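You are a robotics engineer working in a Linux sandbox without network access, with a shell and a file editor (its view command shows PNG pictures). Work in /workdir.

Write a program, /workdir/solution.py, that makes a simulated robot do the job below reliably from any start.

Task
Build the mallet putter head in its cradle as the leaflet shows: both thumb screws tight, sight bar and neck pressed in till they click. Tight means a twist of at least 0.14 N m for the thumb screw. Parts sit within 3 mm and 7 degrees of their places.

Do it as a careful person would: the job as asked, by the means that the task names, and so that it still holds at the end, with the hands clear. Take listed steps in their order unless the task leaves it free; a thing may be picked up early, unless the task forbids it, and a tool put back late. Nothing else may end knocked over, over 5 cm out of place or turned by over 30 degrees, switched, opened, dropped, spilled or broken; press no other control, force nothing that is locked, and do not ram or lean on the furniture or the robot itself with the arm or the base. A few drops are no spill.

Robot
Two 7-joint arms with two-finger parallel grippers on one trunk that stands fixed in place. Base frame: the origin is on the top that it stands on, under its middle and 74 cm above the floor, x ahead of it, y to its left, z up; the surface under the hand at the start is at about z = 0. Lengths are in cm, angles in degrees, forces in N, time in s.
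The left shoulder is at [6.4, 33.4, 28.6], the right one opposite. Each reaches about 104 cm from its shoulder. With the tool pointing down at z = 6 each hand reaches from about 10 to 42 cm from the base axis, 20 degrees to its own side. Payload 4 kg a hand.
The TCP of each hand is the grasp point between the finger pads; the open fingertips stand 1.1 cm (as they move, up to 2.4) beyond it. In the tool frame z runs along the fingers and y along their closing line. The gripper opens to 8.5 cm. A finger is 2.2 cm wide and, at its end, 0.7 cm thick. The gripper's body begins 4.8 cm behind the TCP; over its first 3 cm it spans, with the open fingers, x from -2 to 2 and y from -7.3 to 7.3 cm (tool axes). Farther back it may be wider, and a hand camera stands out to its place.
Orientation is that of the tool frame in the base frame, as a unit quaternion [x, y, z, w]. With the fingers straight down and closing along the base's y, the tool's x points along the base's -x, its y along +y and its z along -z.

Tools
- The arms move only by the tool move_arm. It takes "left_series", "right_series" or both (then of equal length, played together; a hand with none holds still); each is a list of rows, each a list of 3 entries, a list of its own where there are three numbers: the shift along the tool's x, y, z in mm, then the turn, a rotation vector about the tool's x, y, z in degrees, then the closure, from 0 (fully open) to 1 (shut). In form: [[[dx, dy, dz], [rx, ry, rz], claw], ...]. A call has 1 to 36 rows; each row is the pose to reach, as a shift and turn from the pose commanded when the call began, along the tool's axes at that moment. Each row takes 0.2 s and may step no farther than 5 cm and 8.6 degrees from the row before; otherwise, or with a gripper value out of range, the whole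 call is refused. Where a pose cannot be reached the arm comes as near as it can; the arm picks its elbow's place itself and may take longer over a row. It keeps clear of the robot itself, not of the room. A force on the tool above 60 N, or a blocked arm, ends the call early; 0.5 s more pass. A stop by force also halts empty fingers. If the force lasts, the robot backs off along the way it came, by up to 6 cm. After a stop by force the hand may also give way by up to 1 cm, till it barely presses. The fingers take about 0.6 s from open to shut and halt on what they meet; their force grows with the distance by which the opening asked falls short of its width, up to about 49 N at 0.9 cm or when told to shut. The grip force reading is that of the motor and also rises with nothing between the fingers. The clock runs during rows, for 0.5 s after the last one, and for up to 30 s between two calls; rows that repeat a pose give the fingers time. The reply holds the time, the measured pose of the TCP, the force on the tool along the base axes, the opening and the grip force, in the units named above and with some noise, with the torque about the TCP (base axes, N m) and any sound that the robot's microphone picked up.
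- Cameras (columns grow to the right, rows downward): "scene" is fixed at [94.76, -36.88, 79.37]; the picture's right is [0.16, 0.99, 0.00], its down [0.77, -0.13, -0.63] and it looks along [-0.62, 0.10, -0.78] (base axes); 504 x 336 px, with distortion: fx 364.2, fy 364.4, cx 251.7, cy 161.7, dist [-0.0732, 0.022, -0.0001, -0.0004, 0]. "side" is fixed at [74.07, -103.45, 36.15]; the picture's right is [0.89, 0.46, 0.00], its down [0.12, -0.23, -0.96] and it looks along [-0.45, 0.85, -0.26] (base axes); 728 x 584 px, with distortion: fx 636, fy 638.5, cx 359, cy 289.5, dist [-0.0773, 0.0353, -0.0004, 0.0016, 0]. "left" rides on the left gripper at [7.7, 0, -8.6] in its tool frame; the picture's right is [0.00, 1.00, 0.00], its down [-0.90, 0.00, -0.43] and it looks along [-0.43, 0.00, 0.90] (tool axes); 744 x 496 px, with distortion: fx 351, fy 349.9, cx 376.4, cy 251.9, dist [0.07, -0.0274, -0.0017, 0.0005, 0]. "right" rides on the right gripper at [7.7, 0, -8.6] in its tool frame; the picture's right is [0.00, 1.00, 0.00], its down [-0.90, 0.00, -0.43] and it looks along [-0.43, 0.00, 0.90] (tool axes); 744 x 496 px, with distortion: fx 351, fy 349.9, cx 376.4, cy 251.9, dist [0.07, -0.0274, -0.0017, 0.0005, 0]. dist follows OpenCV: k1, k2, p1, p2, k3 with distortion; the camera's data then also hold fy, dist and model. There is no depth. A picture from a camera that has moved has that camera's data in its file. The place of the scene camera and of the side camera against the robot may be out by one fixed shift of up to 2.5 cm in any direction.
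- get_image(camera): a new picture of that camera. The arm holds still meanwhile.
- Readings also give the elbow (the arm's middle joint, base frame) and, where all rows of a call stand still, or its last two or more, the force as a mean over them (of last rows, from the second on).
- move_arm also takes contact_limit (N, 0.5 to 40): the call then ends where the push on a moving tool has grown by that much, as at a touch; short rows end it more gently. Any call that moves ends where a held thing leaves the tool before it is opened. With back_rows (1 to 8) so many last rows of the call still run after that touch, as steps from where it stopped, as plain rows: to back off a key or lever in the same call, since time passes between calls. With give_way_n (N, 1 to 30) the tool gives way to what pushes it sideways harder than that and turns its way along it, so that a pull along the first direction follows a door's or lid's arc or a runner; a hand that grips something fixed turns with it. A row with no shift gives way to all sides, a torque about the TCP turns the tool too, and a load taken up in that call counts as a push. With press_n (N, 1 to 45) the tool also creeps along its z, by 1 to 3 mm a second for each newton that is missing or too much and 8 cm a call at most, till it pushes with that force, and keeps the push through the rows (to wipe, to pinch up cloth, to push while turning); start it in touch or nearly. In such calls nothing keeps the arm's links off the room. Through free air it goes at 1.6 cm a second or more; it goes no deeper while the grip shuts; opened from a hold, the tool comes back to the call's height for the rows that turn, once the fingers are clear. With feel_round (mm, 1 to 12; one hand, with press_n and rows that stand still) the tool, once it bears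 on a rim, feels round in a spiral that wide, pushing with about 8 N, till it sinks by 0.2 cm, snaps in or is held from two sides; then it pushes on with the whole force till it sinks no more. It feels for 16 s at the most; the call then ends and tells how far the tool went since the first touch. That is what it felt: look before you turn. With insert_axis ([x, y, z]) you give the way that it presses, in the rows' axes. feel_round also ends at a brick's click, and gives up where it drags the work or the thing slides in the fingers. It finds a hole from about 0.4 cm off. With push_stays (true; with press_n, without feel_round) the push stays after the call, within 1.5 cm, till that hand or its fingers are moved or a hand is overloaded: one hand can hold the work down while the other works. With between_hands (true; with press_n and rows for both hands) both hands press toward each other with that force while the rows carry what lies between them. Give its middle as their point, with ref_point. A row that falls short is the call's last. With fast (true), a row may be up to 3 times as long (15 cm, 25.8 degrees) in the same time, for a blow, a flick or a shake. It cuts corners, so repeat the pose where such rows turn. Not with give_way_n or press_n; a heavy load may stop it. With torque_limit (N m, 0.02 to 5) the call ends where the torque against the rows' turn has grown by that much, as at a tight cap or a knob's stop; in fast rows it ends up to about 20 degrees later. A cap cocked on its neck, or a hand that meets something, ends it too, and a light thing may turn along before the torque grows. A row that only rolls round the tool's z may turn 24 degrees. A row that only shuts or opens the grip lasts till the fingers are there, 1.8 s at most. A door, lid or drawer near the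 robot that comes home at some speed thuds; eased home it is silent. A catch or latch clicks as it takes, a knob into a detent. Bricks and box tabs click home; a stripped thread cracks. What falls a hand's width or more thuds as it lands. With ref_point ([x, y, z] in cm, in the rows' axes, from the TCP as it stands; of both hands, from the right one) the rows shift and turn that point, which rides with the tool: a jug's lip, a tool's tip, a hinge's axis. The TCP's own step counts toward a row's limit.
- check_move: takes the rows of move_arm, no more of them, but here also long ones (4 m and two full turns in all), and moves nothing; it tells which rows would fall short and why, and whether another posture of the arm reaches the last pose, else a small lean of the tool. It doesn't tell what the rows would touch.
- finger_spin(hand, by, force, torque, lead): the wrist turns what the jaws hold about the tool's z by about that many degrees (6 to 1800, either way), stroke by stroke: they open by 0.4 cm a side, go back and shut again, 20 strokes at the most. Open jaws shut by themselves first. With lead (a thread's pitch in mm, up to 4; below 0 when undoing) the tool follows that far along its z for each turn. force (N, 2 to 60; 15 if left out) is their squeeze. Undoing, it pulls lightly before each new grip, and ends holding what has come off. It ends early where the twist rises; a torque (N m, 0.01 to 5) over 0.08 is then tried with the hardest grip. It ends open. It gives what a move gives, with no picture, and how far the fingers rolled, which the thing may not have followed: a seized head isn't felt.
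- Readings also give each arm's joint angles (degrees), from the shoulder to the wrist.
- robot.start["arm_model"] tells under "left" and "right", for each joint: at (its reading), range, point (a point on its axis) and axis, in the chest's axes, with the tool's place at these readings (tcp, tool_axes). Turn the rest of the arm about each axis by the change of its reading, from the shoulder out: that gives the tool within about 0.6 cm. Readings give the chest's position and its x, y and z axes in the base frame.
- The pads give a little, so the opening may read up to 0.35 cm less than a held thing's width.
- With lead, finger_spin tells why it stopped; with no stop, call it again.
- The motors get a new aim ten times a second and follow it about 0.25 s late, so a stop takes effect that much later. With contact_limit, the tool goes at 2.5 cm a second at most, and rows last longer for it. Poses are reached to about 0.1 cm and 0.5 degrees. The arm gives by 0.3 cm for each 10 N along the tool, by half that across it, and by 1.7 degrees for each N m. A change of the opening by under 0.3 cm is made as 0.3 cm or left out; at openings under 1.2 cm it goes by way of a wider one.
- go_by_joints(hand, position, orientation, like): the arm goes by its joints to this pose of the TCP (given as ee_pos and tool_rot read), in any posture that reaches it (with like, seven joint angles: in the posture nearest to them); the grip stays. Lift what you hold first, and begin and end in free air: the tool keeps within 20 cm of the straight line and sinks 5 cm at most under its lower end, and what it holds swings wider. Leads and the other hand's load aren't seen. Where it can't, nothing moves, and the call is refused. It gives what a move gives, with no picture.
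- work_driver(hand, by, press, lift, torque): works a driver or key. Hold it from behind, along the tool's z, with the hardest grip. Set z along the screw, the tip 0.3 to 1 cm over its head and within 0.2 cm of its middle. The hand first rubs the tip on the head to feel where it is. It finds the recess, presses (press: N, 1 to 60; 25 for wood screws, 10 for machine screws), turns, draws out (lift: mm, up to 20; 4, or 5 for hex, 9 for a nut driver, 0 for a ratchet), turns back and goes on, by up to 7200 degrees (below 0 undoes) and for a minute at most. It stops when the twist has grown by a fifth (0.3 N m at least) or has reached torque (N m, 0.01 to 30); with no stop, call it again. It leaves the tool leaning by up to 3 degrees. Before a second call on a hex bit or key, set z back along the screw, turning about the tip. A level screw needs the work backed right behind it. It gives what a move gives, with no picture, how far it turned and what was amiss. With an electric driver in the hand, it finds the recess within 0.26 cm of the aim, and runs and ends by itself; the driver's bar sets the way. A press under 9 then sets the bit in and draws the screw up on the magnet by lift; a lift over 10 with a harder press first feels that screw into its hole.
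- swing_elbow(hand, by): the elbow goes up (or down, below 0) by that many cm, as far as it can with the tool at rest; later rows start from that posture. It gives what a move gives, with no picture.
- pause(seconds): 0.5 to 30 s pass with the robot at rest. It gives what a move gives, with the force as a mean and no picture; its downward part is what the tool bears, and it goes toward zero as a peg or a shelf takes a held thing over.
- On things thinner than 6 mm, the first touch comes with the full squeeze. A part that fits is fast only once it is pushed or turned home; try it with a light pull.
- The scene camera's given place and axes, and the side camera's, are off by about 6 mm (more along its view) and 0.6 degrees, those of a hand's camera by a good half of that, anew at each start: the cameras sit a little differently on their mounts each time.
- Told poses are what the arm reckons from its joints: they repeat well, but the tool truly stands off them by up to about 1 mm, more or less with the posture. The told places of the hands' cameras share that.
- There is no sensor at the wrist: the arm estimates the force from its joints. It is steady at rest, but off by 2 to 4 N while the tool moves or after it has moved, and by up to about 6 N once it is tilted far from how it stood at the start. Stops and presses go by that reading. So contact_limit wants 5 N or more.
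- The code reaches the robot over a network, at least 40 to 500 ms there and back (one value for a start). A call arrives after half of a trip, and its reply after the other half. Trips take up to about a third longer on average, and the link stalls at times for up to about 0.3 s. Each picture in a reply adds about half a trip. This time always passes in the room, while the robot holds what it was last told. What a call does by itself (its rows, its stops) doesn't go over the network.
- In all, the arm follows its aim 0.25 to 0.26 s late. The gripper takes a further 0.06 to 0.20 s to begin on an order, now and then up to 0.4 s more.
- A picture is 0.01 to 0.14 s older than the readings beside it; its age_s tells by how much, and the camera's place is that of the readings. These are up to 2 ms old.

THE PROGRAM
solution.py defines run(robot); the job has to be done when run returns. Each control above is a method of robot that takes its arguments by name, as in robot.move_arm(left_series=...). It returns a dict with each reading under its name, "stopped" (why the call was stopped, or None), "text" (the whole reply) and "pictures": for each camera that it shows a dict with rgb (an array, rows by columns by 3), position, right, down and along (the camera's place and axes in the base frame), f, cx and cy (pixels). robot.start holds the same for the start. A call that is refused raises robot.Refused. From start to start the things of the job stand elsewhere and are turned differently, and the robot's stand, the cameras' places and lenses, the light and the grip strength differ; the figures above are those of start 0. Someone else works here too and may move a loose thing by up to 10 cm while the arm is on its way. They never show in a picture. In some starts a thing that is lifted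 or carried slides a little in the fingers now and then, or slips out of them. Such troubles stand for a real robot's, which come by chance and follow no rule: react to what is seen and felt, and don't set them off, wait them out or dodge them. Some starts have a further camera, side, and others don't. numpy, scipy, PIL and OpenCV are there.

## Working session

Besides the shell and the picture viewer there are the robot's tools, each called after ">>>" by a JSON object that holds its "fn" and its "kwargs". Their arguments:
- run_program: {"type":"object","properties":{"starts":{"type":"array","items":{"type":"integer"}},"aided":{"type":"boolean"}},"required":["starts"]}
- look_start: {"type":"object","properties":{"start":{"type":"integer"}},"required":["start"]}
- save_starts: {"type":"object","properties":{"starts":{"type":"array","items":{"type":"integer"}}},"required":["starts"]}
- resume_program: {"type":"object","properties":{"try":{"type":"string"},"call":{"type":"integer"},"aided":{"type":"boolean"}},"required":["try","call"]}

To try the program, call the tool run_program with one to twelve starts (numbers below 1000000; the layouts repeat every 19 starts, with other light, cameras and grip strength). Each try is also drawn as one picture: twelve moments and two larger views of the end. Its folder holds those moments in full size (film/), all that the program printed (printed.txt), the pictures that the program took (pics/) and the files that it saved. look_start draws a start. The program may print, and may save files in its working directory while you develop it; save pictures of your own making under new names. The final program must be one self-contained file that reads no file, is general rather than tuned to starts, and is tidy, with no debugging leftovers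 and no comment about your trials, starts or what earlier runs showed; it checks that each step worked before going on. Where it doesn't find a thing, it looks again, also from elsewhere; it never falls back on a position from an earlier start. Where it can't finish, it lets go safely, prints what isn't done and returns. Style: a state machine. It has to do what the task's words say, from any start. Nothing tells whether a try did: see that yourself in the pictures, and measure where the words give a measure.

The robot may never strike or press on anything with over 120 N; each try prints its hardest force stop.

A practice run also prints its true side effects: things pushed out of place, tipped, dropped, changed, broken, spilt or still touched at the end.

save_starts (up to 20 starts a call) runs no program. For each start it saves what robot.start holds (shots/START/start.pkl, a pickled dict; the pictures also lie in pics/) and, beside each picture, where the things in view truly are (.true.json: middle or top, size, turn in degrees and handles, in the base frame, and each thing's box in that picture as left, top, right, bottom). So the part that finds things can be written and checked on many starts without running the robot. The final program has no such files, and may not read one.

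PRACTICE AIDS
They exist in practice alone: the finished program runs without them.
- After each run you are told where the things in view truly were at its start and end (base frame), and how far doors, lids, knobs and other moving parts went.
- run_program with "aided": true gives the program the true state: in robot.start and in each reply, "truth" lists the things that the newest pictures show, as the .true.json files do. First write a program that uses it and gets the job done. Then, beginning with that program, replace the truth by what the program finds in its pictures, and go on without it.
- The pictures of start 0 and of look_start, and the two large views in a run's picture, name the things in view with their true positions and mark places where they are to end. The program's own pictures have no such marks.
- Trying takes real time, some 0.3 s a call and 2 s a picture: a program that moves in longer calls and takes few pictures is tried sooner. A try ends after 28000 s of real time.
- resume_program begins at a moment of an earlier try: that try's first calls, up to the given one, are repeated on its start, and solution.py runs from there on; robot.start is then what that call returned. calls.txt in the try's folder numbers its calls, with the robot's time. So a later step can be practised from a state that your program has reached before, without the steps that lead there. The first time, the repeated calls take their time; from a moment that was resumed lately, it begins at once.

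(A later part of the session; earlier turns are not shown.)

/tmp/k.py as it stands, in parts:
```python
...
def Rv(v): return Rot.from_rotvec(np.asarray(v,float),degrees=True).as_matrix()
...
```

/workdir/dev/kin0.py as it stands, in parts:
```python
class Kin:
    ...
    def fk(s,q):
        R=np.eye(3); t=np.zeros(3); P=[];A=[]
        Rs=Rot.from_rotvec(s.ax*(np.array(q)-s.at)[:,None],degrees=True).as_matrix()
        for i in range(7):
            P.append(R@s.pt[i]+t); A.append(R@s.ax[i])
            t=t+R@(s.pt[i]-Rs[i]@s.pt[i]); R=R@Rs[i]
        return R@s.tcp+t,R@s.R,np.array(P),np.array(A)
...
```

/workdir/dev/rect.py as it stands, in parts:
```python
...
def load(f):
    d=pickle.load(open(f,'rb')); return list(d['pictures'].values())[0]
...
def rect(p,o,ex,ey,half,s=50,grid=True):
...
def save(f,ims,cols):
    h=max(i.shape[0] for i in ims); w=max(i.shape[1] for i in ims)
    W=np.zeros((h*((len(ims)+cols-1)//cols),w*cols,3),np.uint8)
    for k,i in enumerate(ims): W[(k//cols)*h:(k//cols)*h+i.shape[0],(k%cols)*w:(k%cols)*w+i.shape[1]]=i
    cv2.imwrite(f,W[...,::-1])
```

View /workdir/tmp/a.png

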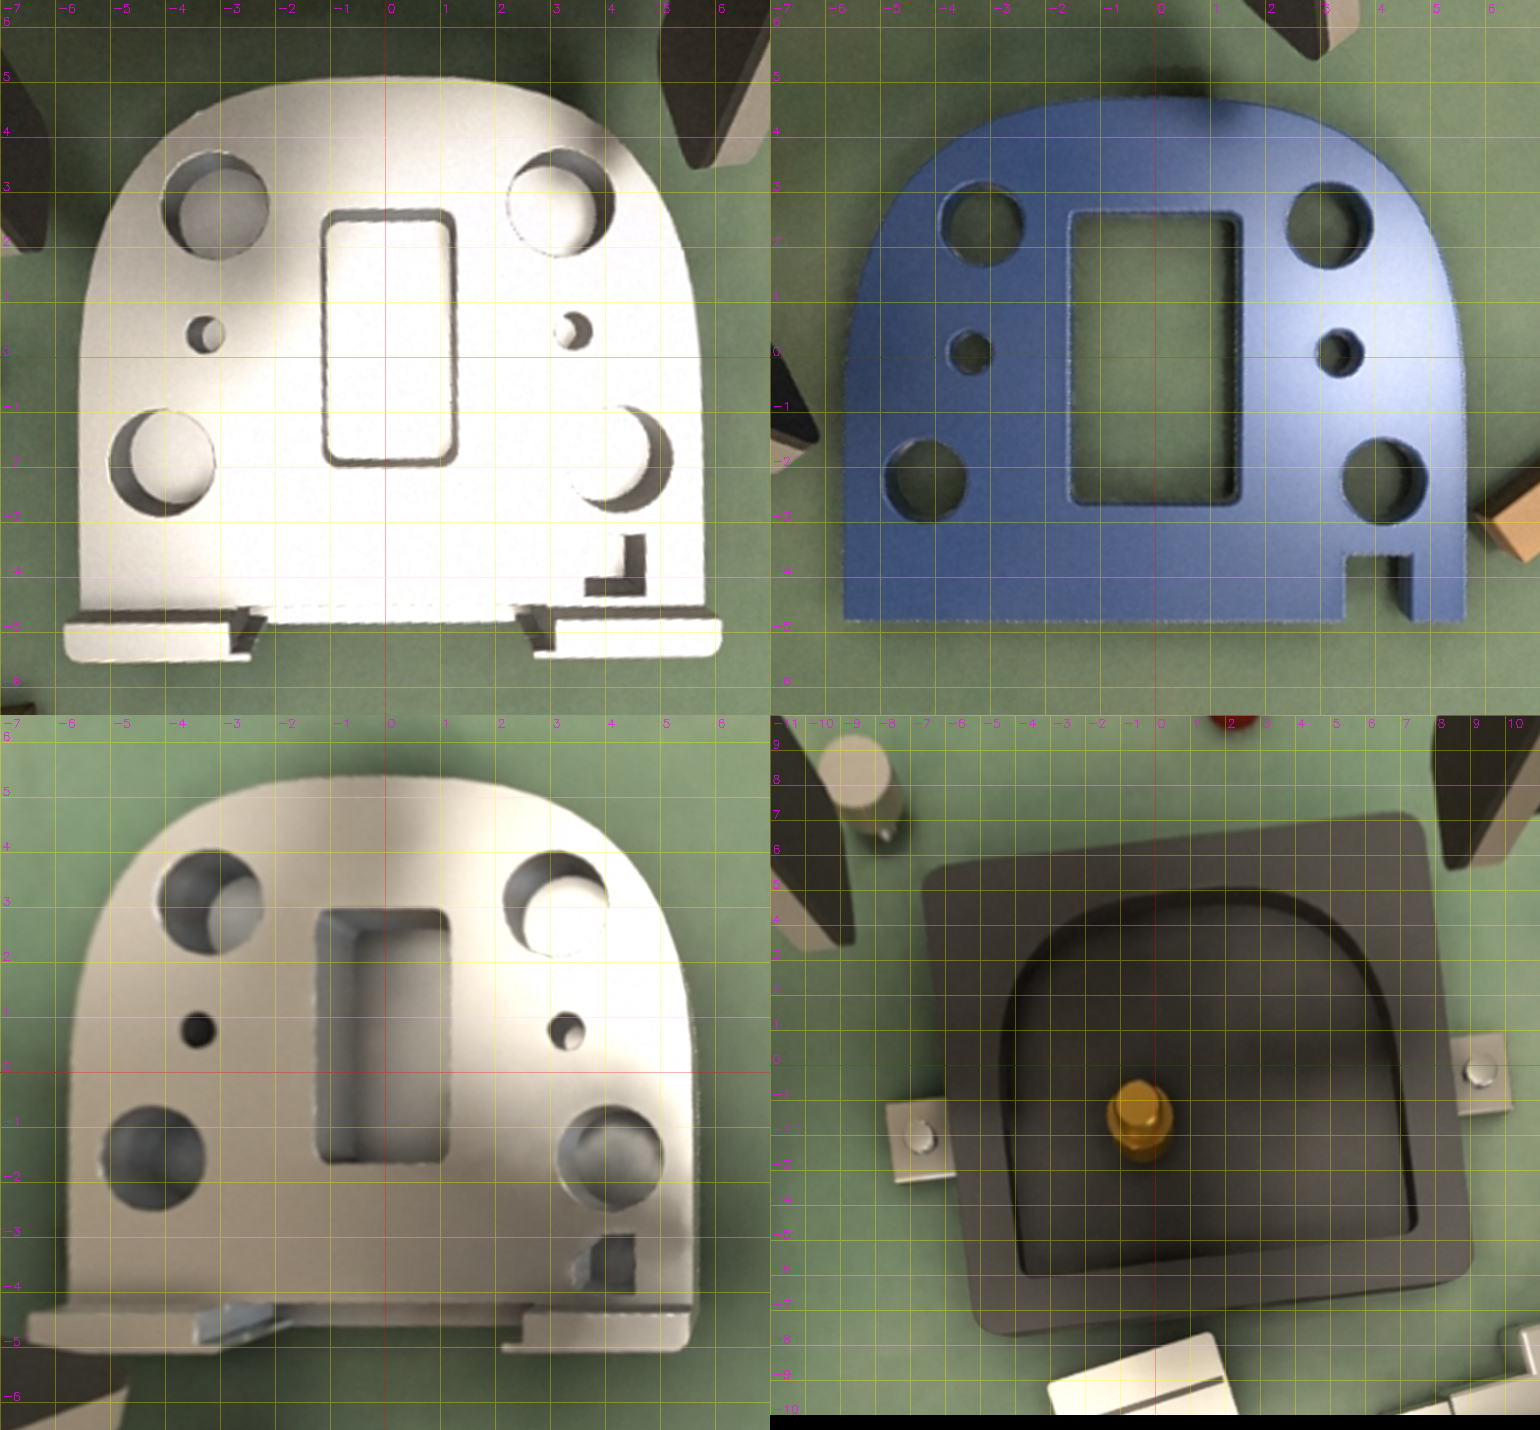

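```bash
cd /workdir; cat dev/xlib.py dev/kin0.py > /tmp/k.py; cat >> /tmp/k.py <<'EOF'
np.set_printoptions(linewidth=200,suppress=True,precision=0)
def sim(K,q,p0,R0,rows,w,lam,sub=2):
    q=np.array(q,float); lp=np.zeros(3); lv=np.zeros(3)
    for r in rows:
        d=np.array(r[0])/10; v=np.array(r[1])
        for s in range(1,sub+1):
            p=p0+R0@(lp+(d-lp)*s/sub); R=R0@Rv(lv+(v-lv)*s/sub)
            for k in range(3):
                t,Rt,P,A=K.fk(q)
                e=np.r_[p-t,w*Rot.from_matrix(R@Rt.T).as_rotvec()]
                J=np.vstack([np.cross(A,t-P).T,w*A.T])
                q=np.clip(q+np.degrees(J.T@np.linalg.solve(J@J.T+lam*np.eye(6),e)),K.lim[:,0],K.lim[:,1])
        lp,lv=d,v
    return q
for run,n in (('007_start5',5),('007_start6',6)):
    st=pickle.load(open(f'shots/{n}/start.pkl','rb'))
    for h,q0,p0,R0,rows,q1,dt,text in pickle.load(open(f'runs/{run}/log.pk','rb')):
        K=Kin(st,h); q=sim(K,q0,p0,R0,rows,30,1)
        print(h[0],len(rows),'dt %.1f'%(dt-.2*len(rows)),np.array(q0),np.array(q1),'diff',q-q1)
EOF
python3 /tmp/k.py
python3 - <<'EOF'
import sys; sys.path.insert(0,'dev')
from rect import *
d='runs/006_start6/'
ims=[rect(load(d+n+'.pkl'),[26,-22,28+14],[1,0,0],[0,0,1],(12,19),22) for n in ('hand_90','hand_180','hand_270')]
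ims=[rect(load(d+n+'.pkl'),[26,-22,28+12],[1,0,0],[0,0,1],(11,16),32) for n in ('hand_90','hand_180')]
save('tmp/a.png',ims,2)
EOF
```

```text
l 23 dt -2.2 [ 37.  51.  -5.  12.   4. 117. 142.] [ 17.  38.   2.  29.  -1. 112. 129.] diff [-55. -29.  23.  42.  -4. -11. -34.]
l 20 dt -2.6 [ 17.  38.   2.  29.  -1. 112. 129.] [ 14.  24.   6.  54.  -5. 102. 119.] diff [-43. -27.  41.  31.   6.  -5. -42.]
l 20 dt -3.1 [ 14.  24.   6.  54.  -5. 102. 119.] [ 13.  23.   7.  56.  -4. 101. 117.] diff [-40. -36.  43.  37.  14.  -6. -61.]
r 23 dt 0.7 [  23.   10.   54.   84.   -8.   91. -149.] [  8.  19.  23.  89.  -3.  73. -17.] diff [ 1. -0.  2.  0. -0. -0.  0.]
r 23 dt 0.6 [  8.  19.  23.  89.  -3.  73. -17.] [-10.  31. -13.  95.  10.  55. 110.] diff [-0.  0. -0. -0.  0.  1. -0.]
r 4 dt 0.6 [-10.  31. -13.  95.  10.  55. 110.] [-13.  34. -20.  96.  14.  53. 129.] diff [-0. -0. -0.  0. -1. -0.  1.]
r 23 dt 0.8 [-14.  34. -20.  95.  14.  54. 130.] [ 12.  32.  19.  97. -13.  53.   8.] diff [-0.  0. -0. -0.  1.  0. -1.]
r 20 dt 0.6 [ 12.  32.  19.  97. -13.  53.   8.] [ 32.  40.  53.  98. -36.  61. -96.] diff [-1. -1. -1. -0.  1. -0. -1.]
r 13 dt 0.7 [ 32.  40.  53.  97. -36.  61. -96.] [ 17.  34.  28.  96. -18.  54. -21.] diff [ 1.  0.  1. -0. -1.  0.  1.]
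r 13 dt 0.7 [ 17.  34.  28.  96. -18.  55. -22.] [ 2. 32.  4. 96. -2. 52. 54.] diff [-0.  0. -0. -0. -0.  0.  0.]
r 19 dt 0.7 [ 2. 32.  4. 96. -2. 52. 53.] [ 24.  36.  39.  97. -27.  57. -55.] diff [-1. -0. -1. -0.  1. -0. -1.]
r 22 dt 0.6 [ 24.  36.  40.  97. -26.  57. -55.] [ 33.  28.  22. 118.  36.  37.  26.] diff [ 0.  0.  0.  0. -0. -0. -0.]
r 10 dt 0.7 [ 33.  28.  22. 118.  36.  37.  26.] [ 36.  24.  14. 128.  67.  27.  56.] diff [ 1.  0.  1. -0. -1. -0.  1.]
r 23 dt 0.7 [ 37.  25.  16. 127.  66.  27.  57.] [ 12.  28.  21. 122.  -8.  38.   6.] diff [-0. -0. -0.  0.  0. -0. -0.]
r 19 dt 0.6 [ 12.  28.  21. 122.  -8.  38.   6.] [-10.  30.  28. 118. -66.  55. -45.] diff [ 0. -0. -0.  0. -0. -0.  0.]
r 7 dt 0.6 [-10.  30.  28. 119. -66.  54. -45.] [   8.   19.   24.  141. -119.   23.  -43.] diff [ 0.  0.  0.  0. -0.  0.  1.]
r 14 dt 1.4 [   9.   19.   24.  141. -120.   23.  -42.] [-14.  48.  20.  79. -41.  84. -34.] diff [ 1. -0.  1.  0. -0.  0.  0.]
r 10 dt 1.5 [-13.  47.  21.  80. -41.  84. -34.] [  42.   32.   47.  108.  -29.   52. -111.] diff [ 1.  0.  1. -0. -0.  1. -0.]
r 21 dt 0.7 [  42.   32.   47.  108.  -28.   53. -111.] [ 14.  26.   8. 110.  -4.  47.  12.] diff [-0. -0. -0.  0. -0. -0. -0.]
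r 6 dt 0.6 [ 14.  26.   8. 110.  -4.  47.  12.] [  6.  24.  -2. 111.   1.  45.  43.] diff [ 1. -0.  0.  0.  0. -0. -0.]
r 13 dt 0.8 [  6.  24.  -2. 111.   1.  45.  42.] [ 27.  25.  22. 111. -12.  47. -37.] diff [-1. -0. -1.  0.  1. -0. -0.]
r 14 dt 0.7 [ 27.  24.  22. 111. -12.  46. -37.] [  3.  20.  24. 132. -68.  39. -52.] diff [-1. -0. -1. -0.  0. -0. -0.]
r 8 dt 0.7 [  3.  20.  23. 132. -67.  39. -53.] [  7.  27.  34. 110. -20.  48. -53.] diff [ 0. -0.  1.  0. -0.  0. -0.]
r 13 dt 0.8 [  7.  26.  34. 111. -20.  48. -53.] [-12.  24.  11. 112.  -6.  46.  27.] diff [-1. -0. -1.  0.  1. -1. -0.]
r 13 dt 0.7 [-12.  23.  11. 112.  -6.  45.  27.] [-32.  27. -13. 107.   8.  47. 104.] diff [ 1. -0.  1.  0. -1. -0.  1.]
r 22 dt 1.4 [-31.  27. -12. 107.   7.  47. 105.] [-53.  26.  -2. 122. 128. -46. 133.] diff [ -37.   71. -118.   -1.  -52.  130.   42.]
r 22 dt 0.7 [-53.  26.  -2. 122. 128. -45. 134.] [-19.  24.  -2. 120.  58.  -3.  26.] diff [-1. -0. -1. -0.  0.  0. -0.]
r 23 dt 0.6 [-19.  24.  -2. 120.  58.  -3.  26.] [ 36.  21.  24. 118.  -9.  40. -87.] diff [-0.  0.  0.  0.  0. -0.  0.]
r 2 dt 0.6 [ 36.  21.  24. 118.  -9.  40. -87.] [ 39.  21.  25. 118. -13.  44. -96.] diff [ 0.  0. -0. -0.  0.  0.  0.]
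r 13 dt 0.7 [ 39.  21.  24. 118. -12.  44. -97.] [ 20.  18.   2. 120.  -1.  42. -17.] diff [ 0. -0.  0.  1. -0. -1.  0.]
r 13 dt 0.7 [ 20.  18.   2. 121.  -1.  41. -17.] [  48.   14.   20.  128.   -7.   39. -114.] diff [ 0.  0.  1. -0. -0.  0.  0.]
r 7 dt 0.7 [  48.   14.   20.  128.   -7.   39. -113.] [  58.   14.   29.  129.  -10.   39. -157.] diff [-0. -0.  0.  0. -0. -0.  0.]
r 13 dt 0.7 [  58.   14.   29.  130.  -11.   39. -156.] [ 40.  15.  10. 126.  -3.  39. -73.] diff [-0. -0.  0.  0. -1. -0.  1.]
r 7 dt 0.7 [ 39.  14.   9. 127.  -4.  39. -72.] [ 32.  16.  -1. 124.   0.  40. -33.] diff [ 0. -0.  0.  0.  0. -0.  0.]
r 22 dt 0.8 [ 32.  15.  -1. 125.   1.  40. -34.] [ 20.  20. -10. 129.  66.   8.  55.] diff [ 0. -0.  0.  0.  0.  0. -0.]
r 12 dt 0.6 [ 20.  20. -10. 129.  66.   8.  55.] [ 42.  21.  19. 133.  78. -19. 118.] diff [ 3.  0.  3.  0. -1. -1.  1.]
r 23 dt 0.6 [ 42.  21.  20. 133.  75. -19. 122.] [ 35.  18.   9. 126.  17.  -3.  34.] diff [ 0.  0.  0.  0. -4. -0.  3.]
r 24 dt 0.6 [ 35.  18.   9. 126.  17.  -3.  34.] [ 56.  18.  34. 120. -45.  17. -54.] diff [-0. -0.  0.  0. -1. -0.  2.]
r 11 dt 0.6 [ 56.  18.  34. 120. -45.  17. -54.] [  68.   19.   49.  118.  -59.   31. -110.] diff [-1. -0. -1. -0.  1. -0. -1.]
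r 22 dt 0.7 [  68.   19.   49.  118.  -59.   30. -111.] [ 51.  17.  18. 118. -24.  25.   1.] diff [ 1.  0.  1.  0.  0. -0. -1.]
r 24 dt 0.6 [ 51.  17.  18. 118. -24.  25.   1.] [ 33.  16. -14. 118.  16.  19. 101.] diff [-1.  0. -1. -0. -1.  0.  1.]
r 11 dt 0.6 [ 33.  16. -14. 118.  16.  19. 101.] [ 22.  16. -32. 118.  35.  19. 146.] diff [ 1. -0.  2.  0. -1. -1.  0.]
r 23 dt 0.7 [ 22.  16. -32. 118.  35.  18. 146.] [ 30.  19. -24. 125. -33.  11.  63.] diff [-0. -0. -0. -0. -0.  1.  1.]
r 24 dt 0.6 [ 30.  19. -24. 125. -33.  11.  63.] [  3.  33. -62. 131. -74. -24. -36.] diff [ 1. -0.  1. -0. -0.  1.  0.]
r 11 dt 0.6 [  3.  33. -62. 131. -74. -24. -36.] [   0.   39.  -69.  134.  -76.  -39. -100.] diff [ 0.  1. -1.  0.  0. -1. -0.]
r 4 dt 0.7 [   1.   39.  -68.  134.  -75.  -40. -100.] [  24.   41.  -68.  130.  -82.  -52. -112.] diff [-0. -0.  0.  0.  0.  1. -0.]
r 23 dt 0.7 [  24.   40.  -67.  130.  -82.  -51. -111.] [ 39.  32. -43. 124. -39. -23.  -2.] diff [ 0.  0. -0. -0. -1. -0.  1.]
r 24 dt 0.9 [ 39.  32. -43. 124. -39. -23.  -2.] [ 56.  20. -16. 118.  26.   8.  77.] diff [ 1. -0.  1.  0. -2. -0.  2.]
r 10 dt 0.6 [ 56.  20. -16. 118.  26.   8.  77.] [ 49.  17. -22. 115.  46.  25. 120.] diff [-2.  0. -2. -0.  2.  0. -2.]
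l 22 dt 1.2 [ 20.  24. -23.  52.  10. 106. 141.] [-38.   1.  20.  82.   1.  98.  90.] diff [ 1. -0.  1.  0.  0. -0. -0.]
l 8 dt 1.2 [-38.   1.  20.  82.   1.  98.  90.] [-52.  -8.  33.  92.   4.  94.  64.] diff [-1.  0. -1. -0.  0.  0. -0.]
r 22 dt 2.4 [-38.  28. -70.  72.  26.  97. 154.] [-87.   2. -26.  86.   6.  95.  92.] diff [-4.  0. -4. -0.  0.  0. -0.]
r 8 dt 1.1 [-87.   2. -26.  86.   6.  95.  92.] [-107.   -6.  -14.   91.   -1.   95.   72.] diff [ 4. -0.  4.  0.  0. -0. -0.]
l 22 dt 1.8 [-51.  -8.  32.  92.   4.  94.  64.] [  37.   15.  -30.  102.    8.   65. -100.] diff [-2.  1. -4.  0.  1.  0. -2.]
l 13 dt 1.3 [  37.   15.  -30.  102.    8.   65. -100.] [  3.  52. -62. 138. -51. -19. -71.] diff [-0.  1. -2. -0. -3. -2.  3.]
l 13 dt 1.8 [  4.  50. -61. 138. -52. -19. -71.] [ 52.  24.   6. 130.  -6.  26. -41.] diff [ 1. -0.  1. -0.  0.  1. -1.]
l 13 dt 1.0 [ 53.  24.   7. 130.  -6.  27. -42.] [ 31.  25. -20. 129.  18.  28.  26.] diff [ 0. -0.  0.  0. -0. -0.  0.]
l 13 dt 1.1 [ 31.  26. -19. 129.  18.  28.  26.] [ 14.  32. -44. 127.  40.  35.  94.] diff [-1.  0. -1. -0.  1.  0. -1.]
l 21 dt 1.1 [ 14.  32. -43. 127.  40.  35.  93.] [ 45.  27.  -3. 128.   3.  30. -16.] diff [ 1. -0.  1.  0. -0. -0.  1.]
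l 13 dt 1.0 [ 45.  27.  -3. 128.   3.  30. -16.] [ 64.  25.  21. 129. -18.  29. -79.] diff [ 0.  0.  0.  0. -1. -0.  1.]
l 8 dt 1.1 [ 64.  25.  21. 129. -18.  29. -79.] [ 63.  36.   8.  92.  -6.  52. -53.] diff [ 0.  0.  0. -0. -0.  0.  0.]
l 13 dt 1.1 [ 63.  36.   8.  92.  -6.  52. -52.] [ 50.  38. -15.  91.  12.  53.  21.] diff [-0.  0. -1. -0.  1.  0. -1.]
l 13 dt 1.2 [ 50.  38. -15.  90.  12.  53.  20.] [ 36.  42. -40.  94.  31.  56.  93.] diff [ 0. -0.  0. -0. -0.  0.  0.]
l 21 dt 1.1 [ 36.  42. -40.  94.  31.  55.  93.] [ 59.  36.   0.  94.   0.  52. -24.] diff [-0. -0. -1.  0.  1. -1. -1.]
l 13 dt 1.1 [ 59.  36.   0.  94.   0.  52. -24.] [ 72.  36.  23.  95. -17.  52. -93.] diff [ 0.  0.  0. -0. -1.  1.  1.]
```

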